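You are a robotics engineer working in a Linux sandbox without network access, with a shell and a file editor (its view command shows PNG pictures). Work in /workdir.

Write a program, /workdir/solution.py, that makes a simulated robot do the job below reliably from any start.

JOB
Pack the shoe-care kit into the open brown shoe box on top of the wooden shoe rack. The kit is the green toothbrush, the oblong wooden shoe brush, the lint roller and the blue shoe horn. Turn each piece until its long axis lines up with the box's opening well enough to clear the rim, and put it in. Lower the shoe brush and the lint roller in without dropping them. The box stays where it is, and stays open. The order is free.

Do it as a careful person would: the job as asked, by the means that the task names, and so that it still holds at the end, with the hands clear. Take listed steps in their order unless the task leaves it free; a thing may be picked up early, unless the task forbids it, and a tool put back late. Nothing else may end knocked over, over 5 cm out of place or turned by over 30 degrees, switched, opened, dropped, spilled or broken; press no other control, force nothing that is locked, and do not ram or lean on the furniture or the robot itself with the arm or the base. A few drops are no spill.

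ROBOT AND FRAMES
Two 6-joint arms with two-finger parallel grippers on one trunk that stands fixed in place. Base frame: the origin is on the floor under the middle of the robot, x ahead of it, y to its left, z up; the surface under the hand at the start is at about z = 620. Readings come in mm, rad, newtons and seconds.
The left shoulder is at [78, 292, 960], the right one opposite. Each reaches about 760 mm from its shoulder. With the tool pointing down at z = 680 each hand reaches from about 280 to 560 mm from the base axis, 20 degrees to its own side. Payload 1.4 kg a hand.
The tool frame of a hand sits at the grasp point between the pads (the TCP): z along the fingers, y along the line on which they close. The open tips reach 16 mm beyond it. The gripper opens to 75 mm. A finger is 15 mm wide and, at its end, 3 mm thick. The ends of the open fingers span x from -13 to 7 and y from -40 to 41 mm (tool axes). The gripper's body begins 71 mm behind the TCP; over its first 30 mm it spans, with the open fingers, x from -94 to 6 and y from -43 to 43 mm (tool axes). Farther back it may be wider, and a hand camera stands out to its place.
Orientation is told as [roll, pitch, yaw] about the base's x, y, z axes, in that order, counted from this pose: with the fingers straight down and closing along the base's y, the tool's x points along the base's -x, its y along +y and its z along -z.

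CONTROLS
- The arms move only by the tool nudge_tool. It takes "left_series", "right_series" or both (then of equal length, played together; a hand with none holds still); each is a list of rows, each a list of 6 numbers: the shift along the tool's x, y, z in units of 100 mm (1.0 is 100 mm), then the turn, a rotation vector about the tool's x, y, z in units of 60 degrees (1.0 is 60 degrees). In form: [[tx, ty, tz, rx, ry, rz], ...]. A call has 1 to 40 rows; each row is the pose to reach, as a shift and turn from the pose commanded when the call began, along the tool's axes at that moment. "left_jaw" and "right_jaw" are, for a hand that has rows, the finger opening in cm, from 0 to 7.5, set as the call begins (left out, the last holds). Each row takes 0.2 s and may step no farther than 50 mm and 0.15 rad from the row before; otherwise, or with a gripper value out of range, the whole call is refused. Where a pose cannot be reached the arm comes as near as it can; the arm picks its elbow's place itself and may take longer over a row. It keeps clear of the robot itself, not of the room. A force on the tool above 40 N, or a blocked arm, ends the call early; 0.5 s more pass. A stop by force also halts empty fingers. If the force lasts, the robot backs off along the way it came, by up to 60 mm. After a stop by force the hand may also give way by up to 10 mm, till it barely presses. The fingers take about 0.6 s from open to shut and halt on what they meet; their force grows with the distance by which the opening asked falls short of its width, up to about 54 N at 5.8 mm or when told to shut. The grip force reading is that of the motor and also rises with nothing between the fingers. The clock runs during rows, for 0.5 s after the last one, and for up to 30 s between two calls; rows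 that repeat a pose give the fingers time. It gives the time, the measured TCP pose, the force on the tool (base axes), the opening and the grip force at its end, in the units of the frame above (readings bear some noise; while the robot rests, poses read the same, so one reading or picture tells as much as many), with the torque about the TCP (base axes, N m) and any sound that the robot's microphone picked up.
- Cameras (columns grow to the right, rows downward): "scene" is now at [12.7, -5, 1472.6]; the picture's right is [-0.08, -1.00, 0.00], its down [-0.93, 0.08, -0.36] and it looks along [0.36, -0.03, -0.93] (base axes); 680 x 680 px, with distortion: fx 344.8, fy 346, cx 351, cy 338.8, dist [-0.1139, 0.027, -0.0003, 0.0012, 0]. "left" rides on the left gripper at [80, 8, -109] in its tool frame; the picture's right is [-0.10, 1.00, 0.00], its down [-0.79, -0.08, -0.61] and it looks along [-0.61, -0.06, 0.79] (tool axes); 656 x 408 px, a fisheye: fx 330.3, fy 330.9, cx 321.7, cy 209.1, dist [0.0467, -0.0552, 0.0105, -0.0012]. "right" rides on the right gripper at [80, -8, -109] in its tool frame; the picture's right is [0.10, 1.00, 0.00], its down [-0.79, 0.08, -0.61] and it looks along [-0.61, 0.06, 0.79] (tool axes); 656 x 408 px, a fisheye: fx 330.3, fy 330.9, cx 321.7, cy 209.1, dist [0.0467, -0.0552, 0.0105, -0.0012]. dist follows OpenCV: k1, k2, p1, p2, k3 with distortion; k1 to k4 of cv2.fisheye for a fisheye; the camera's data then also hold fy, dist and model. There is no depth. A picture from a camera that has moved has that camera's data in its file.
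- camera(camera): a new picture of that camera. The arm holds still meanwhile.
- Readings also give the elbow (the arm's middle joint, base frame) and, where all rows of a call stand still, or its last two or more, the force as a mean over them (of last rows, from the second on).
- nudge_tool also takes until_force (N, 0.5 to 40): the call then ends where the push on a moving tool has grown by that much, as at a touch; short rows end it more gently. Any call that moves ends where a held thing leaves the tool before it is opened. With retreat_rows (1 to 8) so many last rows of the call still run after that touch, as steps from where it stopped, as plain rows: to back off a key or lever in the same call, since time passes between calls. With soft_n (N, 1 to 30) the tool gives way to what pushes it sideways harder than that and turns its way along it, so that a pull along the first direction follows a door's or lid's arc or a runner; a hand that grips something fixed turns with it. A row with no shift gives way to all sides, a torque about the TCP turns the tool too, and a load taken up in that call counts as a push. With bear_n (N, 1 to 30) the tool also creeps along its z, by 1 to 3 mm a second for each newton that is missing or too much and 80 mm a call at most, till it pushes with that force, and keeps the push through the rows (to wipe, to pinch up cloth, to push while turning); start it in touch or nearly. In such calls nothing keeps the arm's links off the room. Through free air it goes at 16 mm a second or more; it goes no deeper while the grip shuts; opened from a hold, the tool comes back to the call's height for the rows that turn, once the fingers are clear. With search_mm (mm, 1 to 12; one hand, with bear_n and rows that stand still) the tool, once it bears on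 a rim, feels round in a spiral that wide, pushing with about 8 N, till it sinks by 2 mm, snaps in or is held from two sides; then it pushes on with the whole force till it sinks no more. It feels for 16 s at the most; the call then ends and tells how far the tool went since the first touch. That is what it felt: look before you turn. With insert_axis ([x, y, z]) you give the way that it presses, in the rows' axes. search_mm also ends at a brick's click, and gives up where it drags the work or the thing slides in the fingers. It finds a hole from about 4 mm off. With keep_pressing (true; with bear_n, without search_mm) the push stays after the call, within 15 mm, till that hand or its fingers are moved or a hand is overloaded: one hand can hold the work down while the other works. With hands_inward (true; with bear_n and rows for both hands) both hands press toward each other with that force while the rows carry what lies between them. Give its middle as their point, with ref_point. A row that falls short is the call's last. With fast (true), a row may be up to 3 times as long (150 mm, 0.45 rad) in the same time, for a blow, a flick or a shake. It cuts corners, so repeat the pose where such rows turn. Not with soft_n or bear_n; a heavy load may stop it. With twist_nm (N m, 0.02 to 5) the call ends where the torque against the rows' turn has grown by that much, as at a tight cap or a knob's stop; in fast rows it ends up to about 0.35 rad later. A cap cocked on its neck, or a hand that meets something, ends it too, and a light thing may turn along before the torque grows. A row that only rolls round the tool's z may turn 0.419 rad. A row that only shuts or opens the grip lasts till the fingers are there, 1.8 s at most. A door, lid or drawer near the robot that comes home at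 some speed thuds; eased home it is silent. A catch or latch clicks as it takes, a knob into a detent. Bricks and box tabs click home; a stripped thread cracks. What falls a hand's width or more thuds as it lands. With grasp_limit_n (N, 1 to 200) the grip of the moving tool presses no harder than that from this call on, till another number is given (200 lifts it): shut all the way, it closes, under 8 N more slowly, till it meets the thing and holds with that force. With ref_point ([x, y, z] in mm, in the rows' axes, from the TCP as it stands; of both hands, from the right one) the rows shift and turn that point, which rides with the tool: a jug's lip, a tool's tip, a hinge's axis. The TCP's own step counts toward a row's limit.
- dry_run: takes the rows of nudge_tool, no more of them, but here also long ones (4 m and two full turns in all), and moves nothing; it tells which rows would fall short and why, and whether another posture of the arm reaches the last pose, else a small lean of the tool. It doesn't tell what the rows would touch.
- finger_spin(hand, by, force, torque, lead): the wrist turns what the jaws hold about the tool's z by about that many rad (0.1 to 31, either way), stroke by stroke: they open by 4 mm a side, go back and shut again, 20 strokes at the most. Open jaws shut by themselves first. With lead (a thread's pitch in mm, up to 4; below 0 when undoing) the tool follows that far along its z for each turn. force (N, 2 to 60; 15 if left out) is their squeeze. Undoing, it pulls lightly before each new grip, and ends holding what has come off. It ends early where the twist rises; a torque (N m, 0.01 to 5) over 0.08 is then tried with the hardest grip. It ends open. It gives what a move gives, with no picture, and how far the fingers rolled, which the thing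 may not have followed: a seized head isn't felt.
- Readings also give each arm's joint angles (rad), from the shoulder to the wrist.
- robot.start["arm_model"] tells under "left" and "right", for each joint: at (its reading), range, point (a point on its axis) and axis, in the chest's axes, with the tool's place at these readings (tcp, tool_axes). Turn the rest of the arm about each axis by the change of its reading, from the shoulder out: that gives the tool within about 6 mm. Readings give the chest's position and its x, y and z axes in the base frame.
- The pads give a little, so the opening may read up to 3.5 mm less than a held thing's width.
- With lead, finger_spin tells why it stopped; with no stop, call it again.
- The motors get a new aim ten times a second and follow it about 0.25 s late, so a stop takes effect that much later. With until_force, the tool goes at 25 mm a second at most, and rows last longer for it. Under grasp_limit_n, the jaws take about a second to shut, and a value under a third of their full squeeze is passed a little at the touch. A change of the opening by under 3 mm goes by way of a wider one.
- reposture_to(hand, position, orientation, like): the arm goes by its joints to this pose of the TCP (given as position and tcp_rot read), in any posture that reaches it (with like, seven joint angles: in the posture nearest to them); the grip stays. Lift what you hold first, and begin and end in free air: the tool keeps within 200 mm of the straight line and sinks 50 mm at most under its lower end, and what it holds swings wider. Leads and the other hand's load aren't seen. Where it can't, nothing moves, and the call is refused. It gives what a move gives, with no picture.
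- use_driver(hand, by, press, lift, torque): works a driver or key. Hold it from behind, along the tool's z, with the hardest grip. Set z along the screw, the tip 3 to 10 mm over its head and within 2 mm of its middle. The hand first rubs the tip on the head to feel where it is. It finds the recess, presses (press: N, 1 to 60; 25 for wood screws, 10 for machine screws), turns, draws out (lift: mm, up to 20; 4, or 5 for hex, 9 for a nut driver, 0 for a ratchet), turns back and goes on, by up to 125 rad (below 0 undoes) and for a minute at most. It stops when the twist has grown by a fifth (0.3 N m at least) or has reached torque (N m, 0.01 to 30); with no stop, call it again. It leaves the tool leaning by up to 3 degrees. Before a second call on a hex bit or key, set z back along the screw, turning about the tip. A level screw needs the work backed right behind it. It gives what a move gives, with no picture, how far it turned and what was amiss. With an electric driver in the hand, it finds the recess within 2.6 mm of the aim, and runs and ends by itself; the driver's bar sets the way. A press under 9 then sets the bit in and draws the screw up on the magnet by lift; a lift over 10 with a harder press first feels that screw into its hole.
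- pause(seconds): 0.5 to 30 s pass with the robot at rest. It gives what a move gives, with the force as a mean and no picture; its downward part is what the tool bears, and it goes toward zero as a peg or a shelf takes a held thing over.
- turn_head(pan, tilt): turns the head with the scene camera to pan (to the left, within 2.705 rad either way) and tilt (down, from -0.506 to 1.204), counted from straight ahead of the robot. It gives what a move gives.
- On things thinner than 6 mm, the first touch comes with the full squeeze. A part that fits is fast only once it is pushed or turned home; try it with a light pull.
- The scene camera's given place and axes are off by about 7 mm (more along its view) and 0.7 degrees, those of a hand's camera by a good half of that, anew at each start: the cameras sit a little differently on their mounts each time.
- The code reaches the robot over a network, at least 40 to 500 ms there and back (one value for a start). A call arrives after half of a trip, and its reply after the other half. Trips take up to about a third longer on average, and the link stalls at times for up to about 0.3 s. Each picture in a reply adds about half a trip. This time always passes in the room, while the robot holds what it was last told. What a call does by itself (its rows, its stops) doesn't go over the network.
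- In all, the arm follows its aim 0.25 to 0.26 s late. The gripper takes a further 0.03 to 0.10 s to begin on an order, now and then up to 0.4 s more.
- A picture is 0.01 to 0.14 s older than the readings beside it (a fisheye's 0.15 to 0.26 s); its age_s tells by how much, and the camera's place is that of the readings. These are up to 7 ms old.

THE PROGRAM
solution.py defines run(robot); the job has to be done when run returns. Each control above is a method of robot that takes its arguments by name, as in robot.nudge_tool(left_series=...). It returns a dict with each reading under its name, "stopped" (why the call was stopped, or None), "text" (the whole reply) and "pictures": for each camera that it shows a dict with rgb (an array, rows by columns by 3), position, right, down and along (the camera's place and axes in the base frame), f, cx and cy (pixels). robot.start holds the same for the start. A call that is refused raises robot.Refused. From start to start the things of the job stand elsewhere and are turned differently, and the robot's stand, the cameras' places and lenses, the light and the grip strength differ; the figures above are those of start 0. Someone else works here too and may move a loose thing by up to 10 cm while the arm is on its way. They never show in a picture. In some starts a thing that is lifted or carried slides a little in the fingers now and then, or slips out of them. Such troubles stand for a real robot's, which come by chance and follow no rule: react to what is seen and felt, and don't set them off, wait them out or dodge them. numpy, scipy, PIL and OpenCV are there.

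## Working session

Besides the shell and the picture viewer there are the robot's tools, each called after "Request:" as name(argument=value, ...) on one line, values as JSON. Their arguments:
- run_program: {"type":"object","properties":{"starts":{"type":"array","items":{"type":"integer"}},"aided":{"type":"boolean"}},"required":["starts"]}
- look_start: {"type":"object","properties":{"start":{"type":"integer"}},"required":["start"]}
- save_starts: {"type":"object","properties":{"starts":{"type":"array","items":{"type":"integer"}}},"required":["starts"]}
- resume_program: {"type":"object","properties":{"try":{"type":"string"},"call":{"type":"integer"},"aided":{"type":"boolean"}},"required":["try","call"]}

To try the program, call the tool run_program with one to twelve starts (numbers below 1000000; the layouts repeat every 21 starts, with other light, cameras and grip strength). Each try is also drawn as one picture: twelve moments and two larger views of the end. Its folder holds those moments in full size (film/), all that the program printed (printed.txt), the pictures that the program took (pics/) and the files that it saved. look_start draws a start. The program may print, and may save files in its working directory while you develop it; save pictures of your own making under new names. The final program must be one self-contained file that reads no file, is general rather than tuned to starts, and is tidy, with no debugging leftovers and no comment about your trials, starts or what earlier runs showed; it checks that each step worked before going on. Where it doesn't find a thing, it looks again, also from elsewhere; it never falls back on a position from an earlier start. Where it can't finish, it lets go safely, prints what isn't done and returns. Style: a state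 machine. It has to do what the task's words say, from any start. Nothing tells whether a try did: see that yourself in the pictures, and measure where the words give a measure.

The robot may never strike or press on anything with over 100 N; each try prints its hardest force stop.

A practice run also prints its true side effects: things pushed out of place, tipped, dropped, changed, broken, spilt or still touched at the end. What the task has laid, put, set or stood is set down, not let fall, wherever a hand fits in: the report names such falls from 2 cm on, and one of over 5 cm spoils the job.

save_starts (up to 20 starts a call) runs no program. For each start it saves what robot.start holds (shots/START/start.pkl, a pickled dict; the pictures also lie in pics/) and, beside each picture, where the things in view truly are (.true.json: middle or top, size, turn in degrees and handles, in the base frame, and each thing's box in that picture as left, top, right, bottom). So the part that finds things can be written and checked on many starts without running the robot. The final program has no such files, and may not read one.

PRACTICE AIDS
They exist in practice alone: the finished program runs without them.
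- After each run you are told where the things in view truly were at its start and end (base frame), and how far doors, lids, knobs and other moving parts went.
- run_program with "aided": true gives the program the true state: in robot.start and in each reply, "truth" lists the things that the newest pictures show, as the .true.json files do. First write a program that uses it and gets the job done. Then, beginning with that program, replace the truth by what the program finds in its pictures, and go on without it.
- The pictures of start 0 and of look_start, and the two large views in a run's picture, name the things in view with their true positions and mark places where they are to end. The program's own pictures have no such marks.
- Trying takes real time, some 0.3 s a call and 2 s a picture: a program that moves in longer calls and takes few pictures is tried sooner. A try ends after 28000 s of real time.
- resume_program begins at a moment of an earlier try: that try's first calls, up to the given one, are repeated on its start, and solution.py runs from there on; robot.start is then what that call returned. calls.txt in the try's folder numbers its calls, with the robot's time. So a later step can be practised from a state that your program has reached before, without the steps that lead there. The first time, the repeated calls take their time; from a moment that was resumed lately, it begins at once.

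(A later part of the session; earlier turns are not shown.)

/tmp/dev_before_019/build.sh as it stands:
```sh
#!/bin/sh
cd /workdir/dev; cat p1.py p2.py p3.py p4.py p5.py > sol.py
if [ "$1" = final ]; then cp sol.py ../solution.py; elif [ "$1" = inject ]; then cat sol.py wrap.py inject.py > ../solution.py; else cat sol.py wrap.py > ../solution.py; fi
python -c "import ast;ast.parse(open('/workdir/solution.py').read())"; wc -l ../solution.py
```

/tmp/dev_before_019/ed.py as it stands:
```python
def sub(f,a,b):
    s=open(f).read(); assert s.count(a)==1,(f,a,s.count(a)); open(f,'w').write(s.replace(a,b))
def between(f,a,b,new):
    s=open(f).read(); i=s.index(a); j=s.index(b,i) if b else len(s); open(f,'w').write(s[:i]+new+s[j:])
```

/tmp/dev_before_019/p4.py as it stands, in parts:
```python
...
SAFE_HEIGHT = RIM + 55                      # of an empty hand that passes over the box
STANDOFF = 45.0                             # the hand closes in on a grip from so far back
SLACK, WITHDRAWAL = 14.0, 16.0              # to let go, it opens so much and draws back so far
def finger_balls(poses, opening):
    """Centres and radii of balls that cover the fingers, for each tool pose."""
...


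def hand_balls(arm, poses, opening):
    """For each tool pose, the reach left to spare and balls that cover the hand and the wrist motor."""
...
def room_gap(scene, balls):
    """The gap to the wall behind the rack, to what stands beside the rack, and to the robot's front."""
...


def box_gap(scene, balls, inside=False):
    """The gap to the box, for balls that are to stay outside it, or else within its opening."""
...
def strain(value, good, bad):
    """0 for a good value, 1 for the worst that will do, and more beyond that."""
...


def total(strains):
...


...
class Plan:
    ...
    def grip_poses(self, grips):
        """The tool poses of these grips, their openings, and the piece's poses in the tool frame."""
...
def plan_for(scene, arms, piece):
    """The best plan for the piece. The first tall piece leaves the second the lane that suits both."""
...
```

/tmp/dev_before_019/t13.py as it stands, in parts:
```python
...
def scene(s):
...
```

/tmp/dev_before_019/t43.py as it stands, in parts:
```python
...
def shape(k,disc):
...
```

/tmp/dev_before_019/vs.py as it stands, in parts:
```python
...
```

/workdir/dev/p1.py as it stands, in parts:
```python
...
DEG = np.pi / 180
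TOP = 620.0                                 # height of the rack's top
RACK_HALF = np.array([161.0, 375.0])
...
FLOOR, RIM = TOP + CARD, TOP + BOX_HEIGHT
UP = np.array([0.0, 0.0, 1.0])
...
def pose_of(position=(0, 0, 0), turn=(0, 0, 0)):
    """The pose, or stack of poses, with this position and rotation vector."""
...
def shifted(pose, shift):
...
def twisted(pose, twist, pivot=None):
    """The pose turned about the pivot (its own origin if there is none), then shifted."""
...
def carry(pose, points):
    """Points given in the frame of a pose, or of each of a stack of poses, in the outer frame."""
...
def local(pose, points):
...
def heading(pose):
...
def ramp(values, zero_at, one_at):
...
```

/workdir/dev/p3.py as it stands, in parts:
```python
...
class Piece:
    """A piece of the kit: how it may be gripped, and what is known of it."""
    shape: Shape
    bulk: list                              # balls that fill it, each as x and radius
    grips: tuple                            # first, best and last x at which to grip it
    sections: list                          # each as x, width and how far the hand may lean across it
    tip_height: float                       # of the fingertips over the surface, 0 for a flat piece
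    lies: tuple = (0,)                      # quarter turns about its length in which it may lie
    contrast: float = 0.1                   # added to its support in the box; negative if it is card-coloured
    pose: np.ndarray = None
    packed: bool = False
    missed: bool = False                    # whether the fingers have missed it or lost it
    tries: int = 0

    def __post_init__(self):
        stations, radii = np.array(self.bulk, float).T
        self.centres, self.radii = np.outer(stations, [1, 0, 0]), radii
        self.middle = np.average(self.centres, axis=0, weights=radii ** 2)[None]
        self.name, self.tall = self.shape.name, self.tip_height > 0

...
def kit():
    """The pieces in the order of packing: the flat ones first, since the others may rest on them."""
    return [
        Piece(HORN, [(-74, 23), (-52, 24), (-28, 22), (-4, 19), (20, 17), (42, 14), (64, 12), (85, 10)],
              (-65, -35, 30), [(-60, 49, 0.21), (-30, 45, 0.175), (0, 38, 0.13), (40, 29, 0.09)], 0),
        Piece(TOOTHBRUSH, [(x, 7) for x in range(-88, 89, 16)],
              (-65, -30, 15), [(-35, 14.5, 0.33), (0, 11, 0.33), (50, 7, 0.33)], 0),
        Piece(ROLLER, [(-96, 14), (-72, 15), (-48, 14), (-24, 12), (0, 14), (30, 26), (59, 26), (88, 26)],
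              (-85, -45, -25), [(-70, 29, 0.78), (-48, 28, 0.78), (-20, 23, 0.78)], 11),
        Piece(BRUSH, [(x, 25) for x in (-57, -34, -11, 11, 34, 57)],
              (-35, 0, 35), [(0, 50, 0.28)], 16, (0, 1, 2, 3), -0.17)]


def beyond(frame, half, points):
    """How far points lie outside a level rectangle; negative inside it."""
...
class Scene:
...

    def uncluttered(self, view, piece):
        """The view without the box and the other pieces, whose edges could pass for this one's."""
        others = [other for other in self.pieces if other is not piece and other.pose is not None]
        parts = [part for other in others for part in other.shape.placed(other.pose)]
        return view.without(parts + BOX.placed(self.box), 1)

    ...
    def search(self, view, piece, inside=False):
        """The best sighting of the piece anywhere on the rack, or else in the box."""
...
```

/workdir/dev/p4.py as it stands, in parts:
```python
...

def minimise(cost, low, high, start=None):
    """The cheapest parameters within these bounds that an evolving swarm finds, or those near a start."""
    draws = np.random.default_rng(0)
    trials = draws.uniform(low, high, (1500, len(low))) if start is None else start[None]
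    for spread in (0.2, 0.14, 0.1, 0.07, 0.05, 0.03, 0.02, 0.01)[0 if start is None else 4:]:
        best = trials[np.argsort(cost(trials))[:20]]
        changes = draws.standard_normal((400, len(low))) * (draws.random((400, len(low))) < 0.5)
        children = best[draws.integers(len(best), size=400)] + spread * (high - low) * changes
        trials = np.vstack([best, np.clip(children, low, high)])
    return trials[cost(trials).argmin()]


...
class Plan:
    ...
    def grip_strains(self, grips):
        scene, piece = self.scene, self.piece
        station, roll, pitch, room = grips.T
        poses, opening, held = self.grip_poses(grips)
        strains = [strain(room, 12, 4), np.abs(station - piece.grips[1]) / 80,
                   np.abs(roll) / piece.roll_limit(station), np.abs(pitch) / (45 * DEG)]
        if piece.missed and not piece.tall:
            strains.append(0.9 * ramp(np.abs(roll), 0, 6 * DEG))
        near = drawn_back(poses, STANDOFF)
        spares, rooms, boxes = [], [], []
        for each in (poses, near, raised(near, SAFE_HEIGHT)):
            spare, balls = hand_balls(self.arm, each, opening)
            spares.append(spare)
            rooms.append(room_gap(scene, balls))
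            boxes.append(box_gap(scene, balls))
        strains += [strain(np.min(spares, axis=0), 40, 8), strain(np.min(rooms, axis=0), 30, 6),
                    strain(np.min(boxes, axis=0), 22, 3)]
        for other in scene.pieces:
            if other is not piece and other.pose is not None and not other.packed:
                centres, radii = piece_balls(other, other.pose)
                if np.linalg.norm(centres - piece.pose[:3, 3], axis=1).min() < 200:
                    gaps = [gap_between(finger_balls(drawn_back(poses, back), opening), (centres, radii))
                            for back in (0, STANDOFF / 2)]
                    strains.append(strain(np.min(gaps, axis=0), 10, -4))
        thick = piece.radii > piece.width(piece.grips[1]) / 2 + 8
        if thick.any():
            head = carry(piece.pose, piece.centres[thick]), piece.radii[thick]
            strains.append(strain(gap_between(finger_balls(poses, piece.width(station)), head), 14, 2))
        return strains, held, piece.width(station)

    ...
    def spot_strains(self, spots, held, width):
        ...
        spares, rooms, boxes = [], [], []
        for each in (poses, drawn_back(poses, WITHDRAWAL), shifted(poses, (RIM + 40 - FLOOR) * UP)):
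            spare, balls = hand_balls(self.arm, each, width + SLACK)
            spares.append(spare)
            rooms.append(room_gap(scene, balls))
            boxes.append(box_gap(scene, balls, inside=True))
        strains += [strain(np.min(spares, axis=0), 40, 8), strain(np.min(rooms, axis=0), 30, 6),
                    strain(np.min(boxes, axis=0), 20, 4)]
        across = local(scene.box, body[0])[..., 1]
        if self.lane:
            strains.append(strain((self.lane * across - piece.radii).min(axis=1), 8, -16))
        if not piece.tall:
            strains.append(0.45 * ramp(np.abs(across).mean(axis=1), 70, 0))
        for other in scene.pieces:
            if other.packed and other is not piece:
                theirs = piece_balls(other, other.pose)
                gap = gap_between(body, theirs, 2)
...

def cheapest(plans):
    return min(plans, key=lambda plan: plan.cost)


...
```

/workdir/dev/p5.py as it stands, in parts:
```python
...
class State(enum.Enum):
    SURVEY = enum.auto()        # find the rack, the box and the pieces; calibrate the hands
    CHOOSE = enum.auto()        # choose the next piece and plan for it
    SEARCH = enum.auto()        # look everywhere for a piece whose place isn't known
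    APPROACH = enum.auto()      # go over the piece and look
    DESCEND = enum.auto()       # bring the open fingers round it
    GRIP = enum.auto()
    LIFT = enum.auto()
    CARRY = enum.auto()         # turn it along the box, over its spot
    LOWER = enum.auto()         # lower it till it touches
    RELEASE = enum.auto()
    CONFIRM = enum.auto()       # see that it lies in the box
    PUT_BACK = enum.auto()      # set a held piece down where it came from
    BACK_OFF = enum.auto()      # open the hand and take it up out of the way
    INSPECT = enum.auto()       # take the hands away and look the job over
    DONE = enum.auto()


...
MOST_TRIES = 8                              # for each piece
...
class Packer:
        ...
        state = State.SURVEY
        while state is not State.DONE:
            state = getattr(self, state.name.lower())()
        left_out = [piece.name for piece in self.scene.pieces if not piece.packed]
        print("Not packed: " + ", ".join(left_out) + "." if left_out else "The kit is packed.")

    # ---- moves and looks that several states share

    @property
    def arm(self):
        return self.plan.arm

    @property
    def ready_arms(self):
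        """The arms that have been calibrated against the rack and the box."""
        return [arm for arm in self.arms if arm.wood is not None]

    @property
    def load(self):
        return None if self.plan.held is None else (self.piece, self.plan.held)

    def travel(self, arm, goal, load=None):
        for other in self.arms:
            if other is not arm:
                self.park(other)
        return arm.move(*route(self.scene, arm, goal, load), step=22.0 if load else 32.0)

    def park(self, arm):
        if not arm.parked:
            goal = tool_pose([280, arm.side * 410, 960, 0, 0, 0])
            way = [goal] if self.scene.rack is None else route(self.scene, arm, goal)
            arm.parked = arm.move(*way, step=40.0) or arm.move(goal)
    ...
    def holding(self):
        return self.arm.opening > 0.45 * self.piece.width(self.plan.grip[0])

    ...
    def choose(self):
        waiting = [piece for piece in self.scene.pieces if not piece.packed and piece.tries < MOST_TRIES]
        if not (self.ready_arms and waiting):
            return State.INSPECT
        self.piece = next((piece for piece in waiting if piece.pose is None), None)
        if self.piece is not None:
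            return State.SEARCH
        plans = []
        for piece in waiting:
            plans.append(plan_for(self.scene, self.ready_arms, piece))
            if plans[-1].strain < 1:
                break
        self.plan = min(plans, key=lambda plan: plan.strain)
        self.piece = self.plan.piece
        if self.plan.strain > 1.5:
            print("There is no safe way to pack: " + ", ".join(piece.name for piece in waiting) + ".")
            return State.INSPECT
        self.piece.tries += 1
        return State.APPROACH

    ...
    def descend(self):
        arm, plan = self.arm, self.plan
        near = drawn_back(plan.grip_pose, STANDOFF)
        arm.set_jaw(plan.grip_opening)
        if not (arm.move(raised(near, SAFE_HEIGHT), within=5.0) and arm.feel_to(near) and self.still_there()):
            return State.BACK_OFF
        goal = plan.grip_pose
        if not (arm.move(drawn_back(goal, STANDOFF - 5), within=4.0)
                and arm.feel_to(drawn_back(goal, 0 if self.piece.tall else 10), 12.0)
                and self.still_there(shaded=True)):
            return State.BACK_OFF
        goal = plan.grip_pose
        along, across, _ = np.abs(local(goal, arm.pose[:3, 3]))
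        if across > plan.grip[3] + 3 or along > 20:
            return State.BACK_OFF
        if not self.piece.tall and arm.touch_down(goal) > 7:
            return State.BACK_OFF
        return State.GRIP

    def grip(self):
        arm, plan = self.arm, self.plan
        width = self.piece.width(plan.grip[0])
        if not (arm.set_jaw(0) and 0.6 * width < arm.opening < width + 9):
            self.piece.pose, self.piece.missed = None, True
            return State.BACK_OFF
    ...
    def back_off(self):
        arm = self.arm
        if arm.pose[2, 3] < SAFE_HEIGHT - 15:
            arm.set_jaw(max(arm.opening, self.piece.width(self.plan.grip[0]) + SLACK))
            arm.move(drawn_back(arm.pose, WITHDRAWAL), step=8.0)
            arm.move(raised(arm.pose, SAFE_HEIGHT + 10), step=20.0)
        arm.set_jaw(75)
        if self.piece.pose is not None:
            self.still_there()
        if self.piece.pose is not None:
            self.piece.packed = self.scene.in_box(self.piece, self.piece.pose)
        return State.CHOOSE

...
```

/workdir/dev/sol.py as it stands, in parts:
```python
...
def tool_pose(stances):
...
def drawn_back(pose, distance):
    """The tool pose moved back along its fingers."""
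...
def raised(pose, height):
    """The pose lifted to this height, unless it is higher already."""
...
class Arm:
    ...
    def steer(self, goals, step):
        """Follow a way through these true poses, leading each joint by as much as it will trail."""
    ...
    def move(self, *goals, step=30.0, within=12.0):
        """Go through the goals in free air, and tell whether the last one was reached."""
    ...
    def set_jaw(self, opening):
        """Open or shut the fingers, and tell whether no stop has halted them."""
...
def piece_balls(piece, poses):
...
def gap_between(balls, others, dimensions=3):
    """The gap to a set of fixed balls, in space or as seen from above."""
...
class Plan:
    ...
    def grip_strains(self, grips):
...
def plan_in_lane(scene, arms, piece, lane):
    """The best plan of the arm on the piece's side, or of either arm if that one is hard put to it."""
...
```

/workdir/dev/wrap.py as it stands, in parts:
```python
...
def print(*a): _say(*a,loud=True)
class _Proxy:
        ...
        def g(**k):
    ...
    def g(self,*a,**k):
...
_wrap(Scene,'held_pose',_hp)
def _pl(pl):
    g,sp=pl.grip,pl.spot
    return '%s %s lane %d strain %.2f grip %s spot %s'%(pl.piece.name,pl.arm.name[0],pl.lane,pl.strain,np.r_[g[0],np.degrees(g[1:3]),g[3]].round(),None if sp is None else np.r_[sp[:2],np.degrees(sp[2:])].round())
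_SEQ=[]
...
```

```bash
cd /workdir/dev && cat t29.py; echo ------; cat t30.py; echo -----; cat t13.py
```

```text
# planner feasibility for randomly moved pieces
from t13 import *
from multiprocessing import Pool
def job(a):
    s,k=a; rng=np.random.default_rng(s*100+k); sc,arms=scene(s)
    if any(p.pose is None for p in sc.pieces): return None
    i=k%4; p=sc.pieces[i]; p0=p.pose
    for _ in range(300):
        d,ang=rng.uniform(45,100),rng.uniform(0,6.283)
        pose=S.twisted(p0,np.r_[d*np.cos(ang),d*np.sin(ang),0,0,0,rng.uniform(-.4,.4)])
        pts=S.carry(pose,p.shape.points)
        if S.beyond(sc.rack,S.RACK_HALF,pts).max()>0 or S.beyond(sc.box,S.BOX_HALF,pts).min()<8: continue
        if min(S.gap_between(S.piece_balls(p,pose),S.piece_balls(o,o.pose),2) for o in sc.pieces if o is not p)<5: continue
        break
    else: return None
    p.pose=pose; out=[]
    while True:
        waiting=[q for q in sc.pieces if not q.packed]
        if not waiting: break
        plans=[]
        for q in waiting:
            plans.append(S.plan_for(sc,arms,q))
            if plans[-1].strain<1: break
        pl=min(plans,key=lambda x:x.strain); g,sp=pl.grip,pl.spot
        a,held,w=pl.grip_strains(g[None]); b=pl.spot_strains(sp[None],held,w)
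        out.append((pl.piece.name,round(float(pl.strain),2))+((np.ravel(a).round(1).tolist(),np.ravel(b).round(1).tolist()) if pl.strain>1 else ()))
        pl.piece.pose=pl.spot_poses(pl.spot[None],held)[1][0]; pl.piece.packed=True
    r=(s,k,p.name,pose[:2,3].round().tolist(),round(np.degrees(S.heading(pose))),round(S.beyond(sc.box,S.BOX_HALF,pts).min()),max(o[1] for o in out),out)
    print(*r,flush=True); return r
if __name__=='__main__':
    cv2.setNumThreads(1)
    with Pool(2) as P: R=P.map(job,[(s,k) for k in range(int(sys.argv[1]),int(sys.argv[2])) for s in range(21)],1)
------
# room for the brush with the roller anywhere in the box
from t13 import *
from multiprocessing import Pool
def job(a):
    s,k=a; rng=np.random.default_rng(s*100+k); sc,arms=scene(s)
    if s==8: sc.rack[0,3]=430
    if any(p.pose is None for p in sc.pieces): return None
    sc.pieces=sc.pieces[2:]; r,b=sc.pieces
    while True:
        u=[rng.uniform(-40,40),rng.uniform(-35,35),rng.uniform(-.5,.5)+np.pi*rng.integers(2)]
        pose=sc.box@S.pose_of([u[0],u[1],28],[0,0,u[2]])
        if S.beyond(sc.box,S.BOX_HALF-3,S.carry(pose,r.shape.points)).max()<0: break
    r.pose,r.packed=pose,True
    pl=S.plan_for(sc,arms,b); print(s,np.round(u,2),'%.2f'%pl.strain,flush=True)
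if __name__=='__main__':
    cv2.setNumThreads(1)
    with Pool(2) as P: R=P.map(job,[(s,k) for k in range(3) for s in range(21)],1)
-----
import sol as S; from util import *
import json,time,sys
class Rb: pass
def load(s):
    st=pickle.load(open(f'../shots/{s}/start.pkl','rb')); T={}
    for k in (s,s+21,s-21):
      for f in glob.glob(f'../shots/{k}/pics/*.true.json'):
        for t in json.load(open(f))['things']:
            if t['name'] in NAMES: T.setdefault(t['name'],true_pose(S,t))
    return st,T
RACKS={0:(431,-25),10:(481,-30),11:(481,20),12:(481,20),16:(431,70)}
def scene(s):
    st,T=load(s); rb=Rb(); rb.start=st; arms=[S.Arm(rb,h) for h in('left','right')]; sc=S.Scene()
    if s in RACKS: r=RACKS[s]
    else:
        v=sc.head_view(st['pictures']['scene']); r=(sc.rack[:2,3]-sc.box[:2,3]+T['shoe box'][:2,3]) if v else (431,20)
    sc.rack=S.pose_of([*r,620]); sc.box=T['shoe box']
    for p in sc.pieces: p.pose=T.get(p.name)
    return sc,arms
def show(pl):
    g,sp=pl.grip,pl.spot
    a,held,w=pl.grip_strains(g[None]); b=pl.spot_strains(sp[None],held,w)
    print('  %-11s %s lane %2d cost %.1f strain %.2f | u %4.0f roll %3.0f pitch %3.0f room %2.0f | %4.0f %4.0f turn %3.0f roll %3.0f slope %2.0f'%(pl.piece.name,pl.arm.name[0],pl.lane,pl.cost,pl.strain,g[0],*np.degrees(g[1:3]),g[3],*sp[:2],*np.degrees(sp[2:])),*([np.ravel(a).round(1),np.ravel(b).round(1)] if pl.strain>.85 else []))
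    return held
if __name__=='__main__':
  for s in range(int(sys.argv[1]),21,2):
    sc,arms=scene(s); t0=time.time(); print(s,'rack',sc.rack[:2,3].round(),'box',sc.box[:2,3],np.degrees(S.heading(sc.box)).round())
    for p in sc.pieces:
        if p.pose is None: print('  missing',p.name); continue
        pl=S.plan_for(sc,arms,p); held=show(pl)
        p.pose=pl.spot_poses(pl.spot[None],held)[1][0]; p.packed=True
    print('  %.0f s'%(time.time()-t0))
```

```bash
cd /workdir/dev && cat > t53.py <<'E'
# the moves made by "someone": from the program's own estimates
import sys,glob,os,re; sys.path.insert(0,'/workdir/dev')
from vs import *
for r in sorted(sum((glob.glob('/workdir/runs/%s_*'%r) for r in sys.argv[1:]),[])):
    run=os.path.basename(r)
    if not os.path.exists(r+'/trace.txt'): continue
    first={}; done=set(); rack=box=None
    for l in open(r+'/trace.txt'):
        m=re.search(r'head rack \[(.*?)\].*?box \[(.*?)\]',l)
        if m and rack is None: rack=np.array(m[1].split(),float); box=np.array(m[2].split(),float)
        m=re.search(r'held (shoe horn|toothbrush|lint roller|shoe brush)',l)
        if m: done.add(m[1])
        m=re.search(r'(track|search) (shoe horn|toothbrush|lint roller|shoe brush) +(True)? *\[(.*?)\] (\d\.\d\d)',l)
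        if m and float(m[5])>0.62 and m[2] not in done:
            p=np.array(m[4].split(),float)
            if m[2] not in first: first[m[2]]=p
            elif np.linalg.norm((p-first[m[2]])[:2])>30:
                done.add(m[2]); B=S.pose_of([*box[:2],620],[0,0,np.radians(box[3])]); P=[k for k in S.kit() if k.name==m[2]][0]
                pose=S.pose_of(p[:3],[0,0,np.radians(p[3])]); pts=S.carry(pose,P.shape.points)
                print('%-16s %-12s by %s %3.0f turn %4.0f  in rack %s yaw %4.0f  edge back %4.0f front %4.0f side %4.0f box gap %3.0f'%(run,m[2],(p-first[m[2]])[:2],np.linalg.norm((p-first[m[2]])[:2]),(p[3]-first[m[2]][3]+90)%180-90,(p-rack)[:2],p[3],161-(pts[:,0]-rack[0]).max(),161+(pts[:,0]-rack[0]).min(),375-np.abs(pts[:,1]-rack[1]).max(),S.beyond(B,S.BOX_HALF,pts).min()))
E
python t53.py 00[5-9] 010 011 012 014 018 019
```

```text
009_start1       shoe horn    by [79. -1.]  79 turn  -19  in rack [  54. -288.] yaw -109  edge back   59 front  179 side   -3 box gap 116
010_start0       toothbrush   by [28. 57.]  64 turn    7  in rack [ -76. -258.] yaw  114  edge back  195 front   43 side   29 box gap  39
010_start3       shoe horn    by [-81. -11.]  82 turn   -2  in rack [-115. -265.] yaw  -92  edge back  249 front   24 side   15 box gap  19
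011_start11      toothbrush   by [-69. -18.]  71 turn    4  in rack [ -33. -215.] yaw -177  edge back   99 front   33 side  149 box gap 113
011_start12      lint roller  by [ -6. -56.]  56 turn    1  in rack [ 63. 230.] yaw  -47  edge back    6 front  145 side   61 box gap  46
011_start13      shoe horn    by [44.  7.]  45 turn    3  in rack [ -48. -265.] yaw  119  edge back  148 front   63 side   21 box gap  66
011_start6       shoe brush   by [-12. -57.]  58 turn    0  in rack [-73. 248.] yaw   99  edge back  201 front   55 side   46 box gap  11
011_start8       lint roller  by [-42. -29.]  51 turn   -2  in rack [ 75. 259.] yaw  -91  edge back   61 front  209 side    6 box gap  30
012_start22      shoe brush   by [ 3. 53.]  53 turn   -1  in rack [-89. 337.] yaw   81  edge back  217 front   39 side  -43 box gap 169
014_start250006  shoe brush   by [-11. -56.]  57 turn   -1  in rack [-104.  227.] yaw   81  edge back  232 front   24 side   67 box gap  63
014_start555508  shoe horn    by [-63.   0.]  63 turn    0  in rack [-108. -272.] yaw -112  edge back  217 front   12 side   14 box gap  24
018_start2100    shoe horn    by [ 48. -24.]  54 turn   -2  in rack [ 107. -268.] yaw  -90  edge back   30 front  244 side   12 box gap  32
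018_start2108    toothbrush   by [48. 27.]  55 turn   -1  in rack [ -51. -299.] yaw   34  edge back  132 front   30 side   21 box gap 177
018_start2110    shoe brush   by [-28. -36.]  46 turn    1  in rack [-98. 232.] yaw   53  edge back  200 front    4 side   73 box gap  25
018_start2111    toothbrush   by [-43. -90.] 100 turn    5  in rack [  -7. -287.] yaw -176  edge back   73 front   59 side   76 box gap 179
019_start2112    shoe horn    by [29. 74.]  79 turn    0  in rack [  96. -211.] yaw -101  edge back   27 front  231 side   70 box gap  16
019_start2114    shoe brush   by [86. -5.]  86 turn   -1  in rack [  6. 178.] yaw   65  edge back  106 front  118 side  120 box gap  37
019_start2115    toothbrush   by [-89.   9.]  89 turn    0  in rack [  -1. -232.] yaw   98  edge back  144 front  142 side   49 box gap  40
019_start2118    shoe horn    by [64. 23.]  68 turn   -2  in rack [ 128. -246.] yaw   88  edge back   11 front  262 side   34 box gap  29
019_start2119    shoe brush   by [ 87. -37.]  95 turn   -4  in rack [ -9. 236.] yaw  117  edge back  120 front  102 side   63 box gap  38
019_start31337   lint roller  by [-43. -69.]  81 turn    1  in rack [ -9. 221.] yaw  -89  edge back  143 front  127 side   44 box gap  50
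```

```bash
cd /workdir/dev && cat > t54.py <<'E'
# feasibility of the grip of a piece that someone has moved
import os; os.environ['OMP_NUM_THREADS']='1'; os.environ['OPENBLAS_NUM_THREADS']='1'
from t13 import *
from multiprocessing import Pool
import copy
SC={}
def setup(s):
    if s not in SC:
        sc,arms=scene(s)
        if s==8: sc.rack[0,3]=430
        SC[s]=sc,arms
    sc,arms=SC[s]; return copy.deepcopy(sc),arms
def fix(sc):
    for p,k in zip(sc.pieces,S.kit()): p.shape=k.shape
def job(a):
    s,k=a; rng=np.random.default_rng(s*1000+k); sc,arms=setup(s); fix(sc)
    i=k%4; p=sc.pieces[i]; p0=p.pose
    if p0 is None: return None
    for _ in range(300):
        d,ang=rng.uniform(45,100),rng.uniform(0,6.283)
        pose=S.twisted(p0,np.r_[d*np.cos(ang),d*np.sin(ang),0,0,0,0])
        pts=S.carry(pose,p.shape.points)
        if S.beyond(sc.rack,S.RACK_HALF,pts).max()>-3 or S.beyond(sc.box,S.BOX_HALF,pts).min()<8: continue
        if min([S.gap_between(S.piece_balls(p,pose),S.piece_balls(o,o.pose),2) for o in sc.pieces if o is not p and o.pose is not None])<5: continue
        break
    else: return None
    p.pose=pose; sc.pieces=[p]
    pl=S.plan_in_lane(sc,arms,p,0); g=pl.grip
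    a,held,w=pl.grip_strains(g[None])
    return dict(s=s,k=k,name=p.name,pose=pose,rack=sc.rack,box=sc.box,strain=pl.strain,a=np.ravel(a),g=g,back=161-S.local(sc.rack,pts)[:,0].max(),gap=S.beyond(sc.box,S.BOX_HALF,pts).min())
if __name__=='__main__':
    cv2.setNumThreads(1)
    with Pool(2) as P: R=[r for r in P.map(job,[(s,k) for s in range(21) for k in range(int(sys.argv[1]))],int(sys.argv[1])) if r]
    pickle.dump(R,open('/tmp/moved.pkl','wb'))
    for n in('shoe horn','toothbrush','lint roller','shoe brush'):
        x=np.array([r['strain'] for r in R if r['name']==n]); print(n,len(x),'>1',(x>1).sum(),'>1.2',(x>1.2).sum(),'>1.5',(x>1.5).sum())
    for r in sorted(R,key=lambda r:(r['name'],r['strain'])):
        if r['strain']>1: print(r['s'],r['k'],r['name'],'%.2f'%r['strain'],S.local(r['rack'],r['pose'][:3,3])[:2].round(),round(np.degrees(S.heading(r['pose']))),'back %.0f gap %.0f'%(r['back'],r['gap']),r['a'].round(1),np.r_[r['g'][0],np.degrees(r['g'][1:3])].round())
E
time python t54.py 40
```

```text
shoe horn 210 >1 27 >1.2 22 >1.5 12
toothbrush 210 >1 1 >1.2 1 >1.5 0
lint roller 144 >1 0 >1.2 0 >1.5 0
shoe brush 210 >1 0 >1.2 0 >1.5 0
8 36 shoe horn 1.09 [  99. -265.] -97 back 28 gap 95 [0.2 0.3 1.1 0.3 0.  1.  0. ] [-60.  13.  14.]
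0 0 shoe horn 1.15 [ 103. -251.] -86 back 38 gap 15 [0.  0.3 1.2 0.7 0.  1.  1. ] [-60. -14. -31.]
10 20 shoe horn 1.16 [ 103. -269.] -98 back 24 gap 21 [0.  0.3 1.2 0.5 0.  1.  0. ] [-57.  14.  21.]
0 16 shoe horn 1.17 [ 109. -264.] -86 back 32 gap 28 [0.  0.3 1.2 0.6 0.  1.2 1. ] [-60. -14. -26.]
10 4 shoe horn 1.18 [ 105. -277.] -98 back 21 gap 29 [0.1 0.3 1.2 0.4 0.  1.1 0. ] [-56.  14.  20.]
10 36 shoe horn 1.22 [ 107. -272.] -98 back 19 gap 26 [0.  0.2 1.2 0.4 0.  1.1 0. ] [-50.  14.  20.]
0 12 shoe horn 1.22 [ 112. -275.] -86 back 29 gap 39 [0.  0.3 1.2 0.5 0.  1.2 1. ] [-59. -14. -20.]
12 16 shoe horn 1.22 [ 111. -222.] -100 back 13 gap 24 [0.1 0.3 1.2 0.9 0.  1.2 0.1] [-57. -14. -40.]
10 0 shoe horn 1.26 [ 111. -244.] -98 back 16 gap 9 [0.  0.1 1.3 0.5 0.  1.3 0.2] [-45.  14.  23.]
12 24 shoe horn 1.27 [ 109. -263.] -100 back 15 gap 64 [0.  0.1 1.3 0.5 0.  1.1 0. ] [-43.  14.  23.]
18 20 shoe horn 1.29 [ 111. -255.] 90 back 26 gap 13 [0.  0.3 1.1 0.3 0.  1.3 0. ] [-62.  14. -14.]
10 24 shoe horn 1.30 [ 111. -252.] -98 back 16 gap 12 [0.1 0.2 1.2 0.5 0.  1.3 0.2] [-49.  14.  22.]
10 32 shoe horn 1.33 [ 112. -262.] -98 back 14 gap 20 [0.  0.1 1.2 0.5 0.  1.3 0. ] [-47.  14.  22.]
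18 32 shoe horn 1.47 [ 115. -201.] 90 back 22 gap 9 [0.  0.3 1.2 0.2 0.  1.5 0.1] [-62. -14. -10.]
18 0 shoe horn 1.48 [ 116. -222.] 90 back 21 gap 10 [0.  0.3 1.2 0.2 0.  1.5 0. ] [-60. -14. -11.]
18 28 shoe horn 1.64 [ 119. -263.] 90 back 17 gap 25 [0.1 0.3 1.2 0.3 0.  1.6 0. ] [-61.  14. -15.]
0 8 shoe horn 1.64 [ 119. -261.] -86 back 22 gap 24 [0.  0.3 1.2 0.6 0.  1.6 0.9] [-60. -14. -28.]
18 8 shoe horn 1.64 [ 119. -238.] 90 back 17 gap 14 [0.  0.3 1.2 0.1 0.  1.6 0. ] [-62. -14.  -6.]
10 16 shoe horn 1.68 [ 121. -246.] -98 back 6 gap 17 [0.  0.1 1.3 0.5 0.  1.7 0.2] [-44.  14.  23.]
18 16 shoe horn 1.68 [ 120. -241.] 90 back 17 gap 16 [0.  0.3 1.2 0.2 0.  1.7 0. ] [-60. -14.  -8.]
8 32 shoe horn 1.75 [ 123. -211.] -97 back 5 gap 38 [0.  0.3 1.2 0.9 0.  1.8 0. ] [-60. -14. -40.]
8 28 shoe horn 1.76 [ 123. -221.] -97 back 5 gap 49 [0.  0.3 1.2 0.9 0.  1.8 0. ] [-60. -14. -39.]
10 12 shoe horn 1.84 [ 123. -241.] -98 back 3 gap 18 [0.  0.2 1.2 0.5 0.  1.8 0.4] [-53.  14.  21.]
18 4 shoe horn 1.86 [ 124. -238.] 90 back 12 gap 19 [0.  0.3 1.2 0.2 0.  1.9 0. ] [-61. -14.  -7.]
18 24 shoe horn 1.92 [ 126. -211.] 90 back 11 gap 20 [0.2 0.3 1.2 0.3 0.  1.9 0. ] [-61. -14. -12.]
18 12 shoe horn 2.00 [ 128. -199.] 90 back 8 gap 20 [0.4 0.4 1.2 0.3 0.  2.  0. ] [-65. -14. -13.]
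0 32 shoe horn 2.26 [ 138. -270.] -86 back 3 gap 33 [0.  0.2 1.2 0.3 0.  2.3 1. ] [-53. -14. -15.]
15 5 toothbrush 1.20 [ 137. -254.] 97 back 8 gap 45 [0.3 0.6 1.2 0.1 0.  1.2 0.2] [ 15. -22.   3.]
real	6m24.786s
user	12m32.717s
sys	0m6.046s
```

```bash
cd /workdir/dev && python - <<'E'
from ed import sub, between
sub('p3.py','''    pose: np.ndarray = None
    packed: bool = False
''','''    hollow: bool = False                    # whether fingertips set into it can draw it along
    pose: np.ndarray = None
    packed: bool = False
''')
sub('p3.py','''              (-65, -35, 30), [(-60, 49, 0.21), (-30, 45, 0.175), (0, 38, 0.13), (40, 29, 0.09)], 0),
''','''              (-65, -35, 30), [(-60, 49, 0.21), (-30, 45, 0.175), (0, 38, 0.13), (40, 29, 0.09)], 0,
              hollow=True),
''')
sub('p3.py','''    def uncluttered(self, view, piece):''','''    def neighbours(self, piece):
        """Balls that fill the other pieces lying near this one on the rack."""
        others = [other for other in self.pieces if other is not piece and other.pose is not None]
        balls = [(carry(other.pose, other.centres), other.radii) for other in others if not other.packed]
        return [each for each in balls if np.linalg.norm(each[0] - piece.pose[:3, 3], axis=1).min() < 200]

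    def uncluttered(self, view, piece):''')
sub('p4.py','''def minimise(cost''','''def hand_strains(scene, arm, stages, opening, inside=False):
    """The strains on the reach and on the gaps to the room and the box, at the worst of these stages."""
    spares, balls = zip(*(hand_balls(arm, poses, opening) for poses in stages))
    rooms = np.min([room_gap(scene, each) for each in balls], axis=0)
    boxes = np.min([box_gap(scene, each, inside) for each in balls], axis=0)
    return [strain(np.min(spares, axis=0), 40, 8), strain(rooms, 30, 6),
            strain(boxes, 20, 4) if inside else strain(boxes, 22, 3)]


def closing_in(poses):
    """The stages of the way to these tool poses, from the last to the first."""
    near = drawn_back(poses, STANDOFF)
    return [poses, near, raised(near, SAFE_HEIGHT)]


def minimise(cost''')
between('p4.py','''        near = drawn_back(poses, STANDOFF)
        spares, rooms''','''        thick = piece.radii''','''        strains += hand_strains(scene, self.arm, closing_in(poses), opening)
        for theirs in scene.neighbours(piece):
            gaps = [gap_between(finger_balls(drawn_back(poses, back), opening), theirs)
                    for back in (0, STANDOFF / 2)]
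            strains.append(strain(np.min(gaps, axis=0), 10, -4))
''')
between('p4.py','''        spares, rooms, boxes = [], [], []
        for each in (poses, drawn_back(poses, WITHDRAWAL)''','''        across = local(scene.box''','''        stages = [poses, drawn_back(poses, WITHDRAWAL), shifted(poses, (RIM + 40 - FLOOR) * UP)]
        strains += hand_strains(scene, self.arm, stages, width + SLACK, inside=True)
''')
sub('p4.py','''    @property
    def grip_pose(self):
        return self.grip_poses(self.grip[None])[0][0]

    @property
    def grip_opening(self):
        return self.grip_poses(self.grip[None])[1][0]
''','''    @property
    def width(self):
        return self.piece.width(self.grip[0])

    @property
    def room(self):
        return self.grip[3]

    @property
    def grip_pose(self):
        return self.grip_poses(self.grip[None])[0][0]

    @property
    def grip_opening(self):
        return self.grip_poses(self.grip[None])[1][0]
''')
sub('p4.py','''def cheapest(plans):''','''class Pull:
    """How one arm's shut fingertips, set into a hollow piece, draw it out of a place too tight to grip it.

    A stroke is the hand's lean and spin, as in a stance, and the piece's shift along x and y.
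    """

    STROKE_RANGE = np.array([35 * DEG, 35 * DEG, np.pi, 65, 65])
    width, room, grip_opening = 0.0, 6.0, 0.0

    def __init__(self, scene, arm, piece):
        self.scene, self.arm, self.piece = scene, arm, piece
        self.stroke, self.strain = None, np.inf

    def tool_poses(self, strokes):
        hollow = carry(self.piece.pose, self.piece.middle)[0] * [1, 1, 0] + (TOP + 3) * UP
        return drawn_back(tool_pose(np.hstack([np.tile(hollow, (len(strokes), 1)), strokes[:, :3]])), 16)

    def strains(self, strokes):
        scene, piece = self.scene, self.piece
        poses, shifts = self.tool_poses(strokes), strokes[:, 3:] @ np.eye(3)[:2]
        strains = [np.linalg.norm(strokes[:, :2], axis=1) / (40 * DEG), np.linalg.norm(shifts, axis=1) / 200]
        strains += hand_strains(scene, self.arm, closing_in(poses) + closing_in(shifted(poses, shifts)), 0)
        midway, moved = (piece_balls(piece, pose_of(share * shifts) @ piece.pose) for share in (0.5, 1))
        strains += [strain(room_gap(scene, moved), 75, 45), strain(box_gap(scene, moved), 35, 12),
                    strain(box_gap(scene, midway), 15, 4),
                    strain(-beyond(scene.rack, RACK_HALF, moved[0]).max(axis=1), 25, 0)]
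        hand = hand_balls(self.arm, shifted(poses, shifts), 0)[1]
        for theirs in scene.neighbours(piece):
            gaps = [gap_between(each, theirs) for each in (midway, moved, hand)]
            strains.append(strain(np.min(gaps, axis=0), 25, 3))
        return strains

    def optimise(self):
        self.stroke = minimise(lambda trials: total(self.strains(trials)),
                               -self.STROKE_RANGE, self.STROKE_RANGE, self.stroke)
        self.strain = np.max(self.strains(self.stroke[None]))
        return self

    @property
    def grip_pose(self):
        return self.tool_poses(self.stroke[None])[0]

    @property
    def shift(self):
        return np.r_[self.stroke[3:], 0]


def cheapest(plans):''')
sub('p5.py','''    DESCEND = enum.auto()       # bring the open fingers round it
''','''    DESCEND = enum.auto()       # bring the fingers down to it
    PULL = enum.auto()          # draw it out of a tight place
''')
sub('p5.py','''0.45 * self.piece.width(self.plan.grip[0])''','''0.45 * self.plan.width''')
sub('p5.py','''            plans.append(plan_for(self.scene, self.ready_arms, piece))
''','''            plans.append(plan_for(self.scene, self.ready_arms, piece))
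            if plans[-1].strain >= 1 and piece.hollow and piece.tries < MOST_TRIES - 2:
                plans.append(Pull(self.scene, plans[-1].arm, piece).optimise())
''')
sub('p5.py','''across > plan.grip[3] + 3''','''across > plan.room + 3''')
sub('p5.py','''        return State.GRIP

    def grip(self):
        arm, plan = self.arm, self.plan
        width = self.piece.width(plan.grip[0])
        if not (arm.set_jaw(0) and 0.6 * width < arm.opening < width + 9):
''','''        return State.PULL if isinstance(plan, Pull) else State.GRIP

    def pull(self):
        arm, start = self.arm, self.arm.pose
        pressed = shifted(start, -4 * UP)
        arm.steer([pressed, shifted(pressed, self.plan.shift)], 5.0)
        self.piece.pose = shifted(self.piece.pose, (arm.pose - start)[:3, 3] * [1, 1, 0])
        arm.move(raised(arm.pose, TOP + STANDOFF), step=8.0)
        return State.BACK_OFF

    def grip(self):
        arm, plan = self.arm, self.plan
        if not (arm.set_jaw(0) and 0.6 * plan.width < arm.opening < plan.width + 9):
''')
sub('p5.py','''self.piece.width(self.plan.grip[0]) + SLACK''','''self.plan.width + SLACK''')
sub('wrap.py','''def _pl(pl):
''','''def _pl(pl):
    if isinstance(pl,Pull): return 'PULL %s %s strain %.2f stroke %s'%(pl.piece.name,pl.arm.name[0],pl.strain,np.r_[np.degrees(pl.stroke[:3]),pl.stroke[3:]].round())
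''')
E
./build.sh && cat > t55.py <<'E'
import os; os.environ['OMP_NUM_THREADS']='1'
from t54 import *
for r in sorted(pickle.load(open('/tmp/moved.pkl','rb')),key=lambda r:r['strain']):
    if r['name']!='shoe horn' or r['strain']<0.9: continue
    sc,arms=setup(r['s']); fix(sc); p=sc.pieces[0]; p.pose=r['pose']
    t0=time.time(); pl=S.Pull(sc,arms[1],p).optimise(); t=time.time()-t0
    a=np.ravel(pl.strains(pl.stroke[None])).round(1)
    p.pose=S.shifted(p.pose,0.85*pl.shift); after=S.plan_for(sc,arms,p).strain
    print(r['s'],'%.2f -> pull %.2f -> %.2f'%(r['strain'],pl.strain,after),np.r_[np.degrees(pl.stroke[:3]),pl.stroke[3:]].round(),a,'%.1fs'%t,flush=True)
E
python t55.py
```

```text
1802 ../solution.py
10 0.97 -> pull 0.43 -> 0.44 [   8.  -14. -109.  -31.   -2.] [0.4 0.2 0.  0.1 0.  0.  0.4 0.  0.4 0. ] 0.3s
10 0.98 -> pull 0.47 -> 0.46 [   8.  -15. -109.  -33.   -3.] [0.4 0.2 0.1 0.1 0.1 0.  0.4 0.  0.5 0. ] 0.3s
12 1.00 -> pull 0.46 -> 0.43 [ 10. -15. 116. -39.  -6.] [0.5 0.2 0.  0.  0.1 0.  0.  0.  0. ] 0.3s
8 1.09 -> pull 0.37 -> 0.57 [ -0. -15. 118. -35.  -0.] [0.4 0.2 0.  0.1 0.  0.  0.  0.  0.  0. ] 0.3s
0 1.15 -> pull 0.53 -> 0.83 [  11.  -18. -106.  -27.  -17.] [0.5 0.2 0.1 0.1 0.  0.  0.1 0.  0.1] 0.2s
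10 1.16 -> pull 0.51 -> 0.54 [  10.  -18. -108.  -38.   -7.] [0.5 0.2 0.  0.1 0.  0.1 0.4 0.  0.4 0.1] 0.3s
0 1.17 -> pull 0.51 -> 0.82 [   8.  -19. -107.  -35.   -3.] [0.5 0.2 0.  0.1 0.  0.  0.1 0.  0.1] 0.3s
10 1.18 -> pull 0.53 -> 0.51 [   9.  -19. -105.  -41.    0.] [0.5 0.2 0.  0.2 0.  0.  0.4 0.  0.4 0. ] 0.3s
10 1.22 -> pull 0.55 -> 0.58 [   9.  -20. -107.  -41.   -5.] [0.5 0.2 0.  0.1 0.1 0.1 0.4 0.  0.4 0.1] 0.3s
0 1.22 -> pull 0.52 -> 0.79 [   6.  -20. -107.  -37.    6.] [0.5 0.2 0.  0.1 0.  0.  0.1 0.  0.2] 0.2s
12 1.22 -> pull 0.61 -> 0.43 [ 15. -19. 113. -51. -11.] [0.6 0.3 0.  0.1 0.1 0.  0.  0.  0. ] 0.3s
10 1.26 -> pull 0.68 -> 0.70 [  17.  -21. -105.  -36.  -36.] [0.7 0.3 0.  0.3 0.2 0.4 0.3 0.2 0.6 0.2] 0.3s
12 1.27 -> pull 0.46 -> 0.44 [ -1. -18. 117. -46.   5.] [0.5 0.2 0.  0.1 0.  0.1 0.  0.  0. ] 0.2s
18 1.29 -> pull 0.50 -> 0.80 [  5. -19. 110. -39. -26.] [0.5 0.2 0.  0.1 0.1 0.  0.2 0.  0.2 0. ] 0.3s
10 1.30 -> pull 0.66 -> 0.65 [  16.  -21. -103.  -41.  -25.] [0.7 0.2 0.  0.3 0.2 0.2 0.4 0.1 0.4 0.2] 0.3s
10 1.33 -> pull 0.68 -> 0.67 [  14.  -23. -100.  -44.  -15.] [0.7 0.2 0.  0.2 0.1 0.2 0.4 0.  0.4 0.1] 0.3s
18 1.47 -> pull 1.00 -> 1.15 [  22.  -24. -100.  -13.  -65.] [0.8 0.3 0.1 0.2 0.  1.  0.8 1.  0.  0. ] 0.3s
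18 1.48 -> pull 0.83 -> 1.00 [  15.  -23. -101.  -30.  -65.] [0.7 0.4 0.  0.2 0.1 0.5 0.  0.8 0.4 0. ] 0.3s
18 1.64 -> pull 0.54 -> 0.78 [  2. -22. 112. -48. -18.] [0.5 0.3 0.  0.1 0.  0.  0.2 0.  0.2 0. ] 0.3s
0 1.64 -> pull 0.65 -> 0.90 [ 14. -22. 108. -42.  -8.] [0.7 0.2 0.  0.1 0.1 0.  0.1 0.  0.1] 0.3s
18 1.64 -> pull 0.65 -> 0.87 [ 14. -22. 107. -44. -46.] [0.7 0.3 0.  0.1 0.1 0.1 0.1 0.4 0.3 0. ] 0.3s
10 1.68 -> pull 0.98 -> 0.69 [ 23. -32. -78. -51. -33.] [1.  0.3 0.  0.2 0.2 0.2 0.3 0.2 0.5 0.1] 0.3s
18 1.68 -> pull 0.64 -> 0.84 [ 13. -22. 107. -47. -43.] [0.6 0.3 0.  0.1 0.1 0.  0.1 0.2 0.3 0. ] 0.3s
8 1.75 -> pull 0.58 -> 0.62 [  6. -22. 114. -57.  -2.] [0.6 0.3 0.  0.1 0.  0.  0.  0.  0.  0. ] 0.2s
8 1.76 -> pull 0.56 -> 0.66 [  1. -22. 115. -57. -14.] [0.6 0.3 0.  0.1 0.  0.  0.  0.  0.  0. ] 0.2s
10 1.84 -> pull 1.00 -> 0.74 [ 24. -32. -78. -51. -39.] [1.  0.3 0.  0.4 0.2 0.3 0.3 0.3 0.5 0.2] 0.3s
18 1.86 -> pull 0.69 -> 0.83 [ 14. -24. 107. -50. -45.] [0.7 0.3 0.1 0.1 0.1 0.1 0.  0.3 0.3 0. ] 0.3s
18 1.92 -> pull 0.89 -> 1.12 [  19.  -28. -100.  -27.  -65.] [0.9 0.4 0.1 0.2 0.1 0.9 0.4 0.6 0.  0. ] 0.2s
18 2.00 -> pull 0.95 -> 1.15 [ 24. -29. -99. -28. -65.] [0.9 0.4 0.1 0.2 0.1 0.9 0.9 0.5 0.  0. ] 0.3s
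0 2.26 -> pull 0.72 -> 0.95 [ 10. -27. 109. -60.   1.] [0.7 0.3 0.  0.1 0.1 0.1 0.1 0.  0.2] 0.2s
```

```bash
cd /workdir/dev && python - <<'E'
from ed import sub, between
between('p4.py','''        strains += [strain(room_gap(scene, moved), 75, 45)''','''        hand = hand_balls(self.arm, shifted(poses, shifts), 0)[1]''','''        margin = -beyond(scene.rack, RACK_HALF, carry(piece.pose, piece.middle) + shifts)
        strains += [strain(margin, 95, 30), 0.6 * ramp(box_gap(scene, moved), 45, 0),
                    strain(np.minimum(box_gap(scene, midway), box_gap(scene, moved)), 15, 4)]
''')
sub('p5.py','piece.tries < MOST_TRIES - 2','piece.tries < MOST_TRIES / 2')
E
./build.sh && cat > t55.py <<'E'
import os; os.environ['OMP_NUM_THREADS']='1'
from t54 import *
for r in sorted(pickle.load(open('/tmp/moved.pkl','rb')),key=lambda r:r['strain']):
    if r['name']!='shoe horn' or r['strain']<1: continue
    sc,arms=setup(r['s']); fix(sc); p=sc.pieces[0]; p.pose=r['pose']; txt='%d %.2f'%(r['s'],r['strain'])
    for k in range(3):
        pl=S.Pull(sc,arms[1],p).optimise()
        p.pose=S.shifted(p.pose,0.85*pl.shift); plan=S.plan_for(sc,arms,p); after=plan.strain
        txt+=' | pull %.2f %s -> %.2f'%(pl.strain,np.r_[np.degrees(pl.stroke[:3]),pl.stroke[3:]].round(),after)
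        if after<1: break
    print(txt,np.ravel(plan.grip_strains(plan.grip[None])[0]).round(1),flush=True)
E
python t55.py
```

```text
1802 ../solution.py
8 1.09 | pull 0.37 [ -0. -15. 117. -33.   4.] -> 0.57 [0.  0.1 0.6 0.2 0.  0.5 0.  0. ]
0 1.15 | pull 0.53 [  11.  -18. -106.  -32.  -25.] -> 0.76 [0.  0.1 0.8 0.3 0.  0.6 0.1 0. ]
10 1.16 | pull 0.52 [  10.  -18. -108.  -34.  -21.] -> 0.64 [0.  0.1 0.6 0.3 0.  0.5 0.  0. ]
0 1.17 | pull 0.52 [   7.  -19. -107.  -37.  -15.] -> 0.74 [0.  0.  0.7 0.3 0.  0.6 0.1 0. ]
10 1.18 | pull 0.51 [   8.  -19. -109.  -34.  -19.] -> 0.70 [0.  0.  0.7 0.3 0.  0.6 0.  0. ]
10 1.22 | pull 0.54 [   9.  -20. -108.  -36.  -26.] -> 0.68 [0.  0.  0.7 0.4 0.  0.6 0.  0. ]
0 1.22 | pull 0.50 [  7. -19. 109. -41.  -4.] -> 0.77 [0.  0.  0.8 0.3 0.  0.5 0.1 0. ]
12 1.22 | pull 0.60 [ 14. -19. 113. -42. -18.] -> 0.57 [0.  0.1 0.6 0.3 0.  0.5 0. ]
10 1.26 | pull 0.66 [  17.  -20. -106.  -30.  -43.] -> 0.91 [0.  0.1 0.9 0.3 0.  0.7 0.1 0. ]
12 1.27 | pull 0.46 [  1. -18. 116. -43.  -4.] -> 0.48 [0.  0.1 0.5 0.4 0.  0.5 0. ]
18 1.29 | pull 0.49 [  6. -19. 111. -30. -21.] -> 0.92 [0.  0.2 0.9 0.1 0.  0.7 0.  0. ]
10 1.30 | pull 0.64 [  15.  -20. -106.  -32.  -39.] -> 0.86 [0.  0.1 0.9 0.3 0.  0.7 0.1 0. ]
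10 1.33 | pull 0.62 [  13.  -21. -107.  -35.  -30.] -> 0.83 [0.  0.1 0.8 0.3 0.  0.7 0.  0. ]
18 1.47 | pull 0.80 [  21.  -24. -100.    1.  -64.] -> 1.50 | pull 0.52 [  4. -20. 111. -34. -20.] -> 0.94 [0.  0.3 0.9 0.1 0.  0.6 0.  0. ]
18 1.48 | pull 0.71 [  15.  -24. -102.   -9.  -65.] -> 1.16 | pull 0.44 [  0. -18. 112. -27.   1.] -> 0.89 [0.1 0.3 0.9 0.3 0.  0.6 0.  0. ]
18 1.64 | pull 0.53 [  1. -21. 112. -37. -14.] -> 0.93 [0.1 0.3 0.9 0.2 0.  0.7 0.  0. ]
0 1.64 | pull 0.65 [ 14. -22. 107. -47. -13.] -> 0.80 [0.  0.  0.8 0.4 0.  0.6 0.1 0. ]
18 1.64 | pull 0.64 [ 14. -22. 107. -28. -48.] -> 1.00 | pull 0.35 [ -0. -14. 112. -12.   1.] -> 0.97 [0.2 0.2 1.  0.1 0.  0.6 0.  0. ]
10 1.68 | pull 0.71 [  17.  -23. -106.  -39.  -40.] -> 0.94 [0.  0.1 0.9 0.3 0.  0.7 0.  0. ]
18 1.68 | pull 0.63 [ 12. -22. 108. -32. -42.] -> 0.99 [0.  0.3 1.  0.  0.  0.8 0.  0. ]
8 1.75 | pull 0.59 [  6. -23. 113. -53.  -1.] -> 0.69 [0.  0.1 0.7 0.4 0.1 0.7 0.  0. ]
8 1.76 | pull 0.56 [  0. -23. 115. -52.   4.] -> 0.74 [0.  0.  0.7 0.4 0.  0.6 0.  0. ]
10 1.84 | pull 0.77 [  19.  -24. -106.  -27.  -47.] -> 1.07 | pull 0.46 [   7.  -17. -109.  -34.  -14.] -> 0.58 [0.  0.  0.6 0.3 0.  0.5 0.  0. ]
18 1.86 | pull 0.68 [ 14. -24. 107. -35. -46.] -> 0.97 [0.  0.3 1.  0.2 0.  0.9 0.  0. ]
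18 1.92 | pull 0.84 [  19.  -28. -101.  -18.  -65.] -> 1.30 | pull 0.48 [  2. -19. 111. -30.  -9.] -> 0.91 [0.  0.3 0.9 0.2 0.  0.6 0.  0. ]
18 2.00 | pull 0.94 [ 24. -29. -99. -21. -65.] -> 1.27 | pull 0.49 [  6. -18. 111. -29. -22.] -> 0.90 [0.1 0.3 0.9 0.2 0.  0.6 0.  0. ]
0 2.26 | pull 0.73 [ 10. -28. 109. -64.  -8.] -> 0.85 [0.  0.  0.9 0.3 0.  0.7 0.1 0. ]
```

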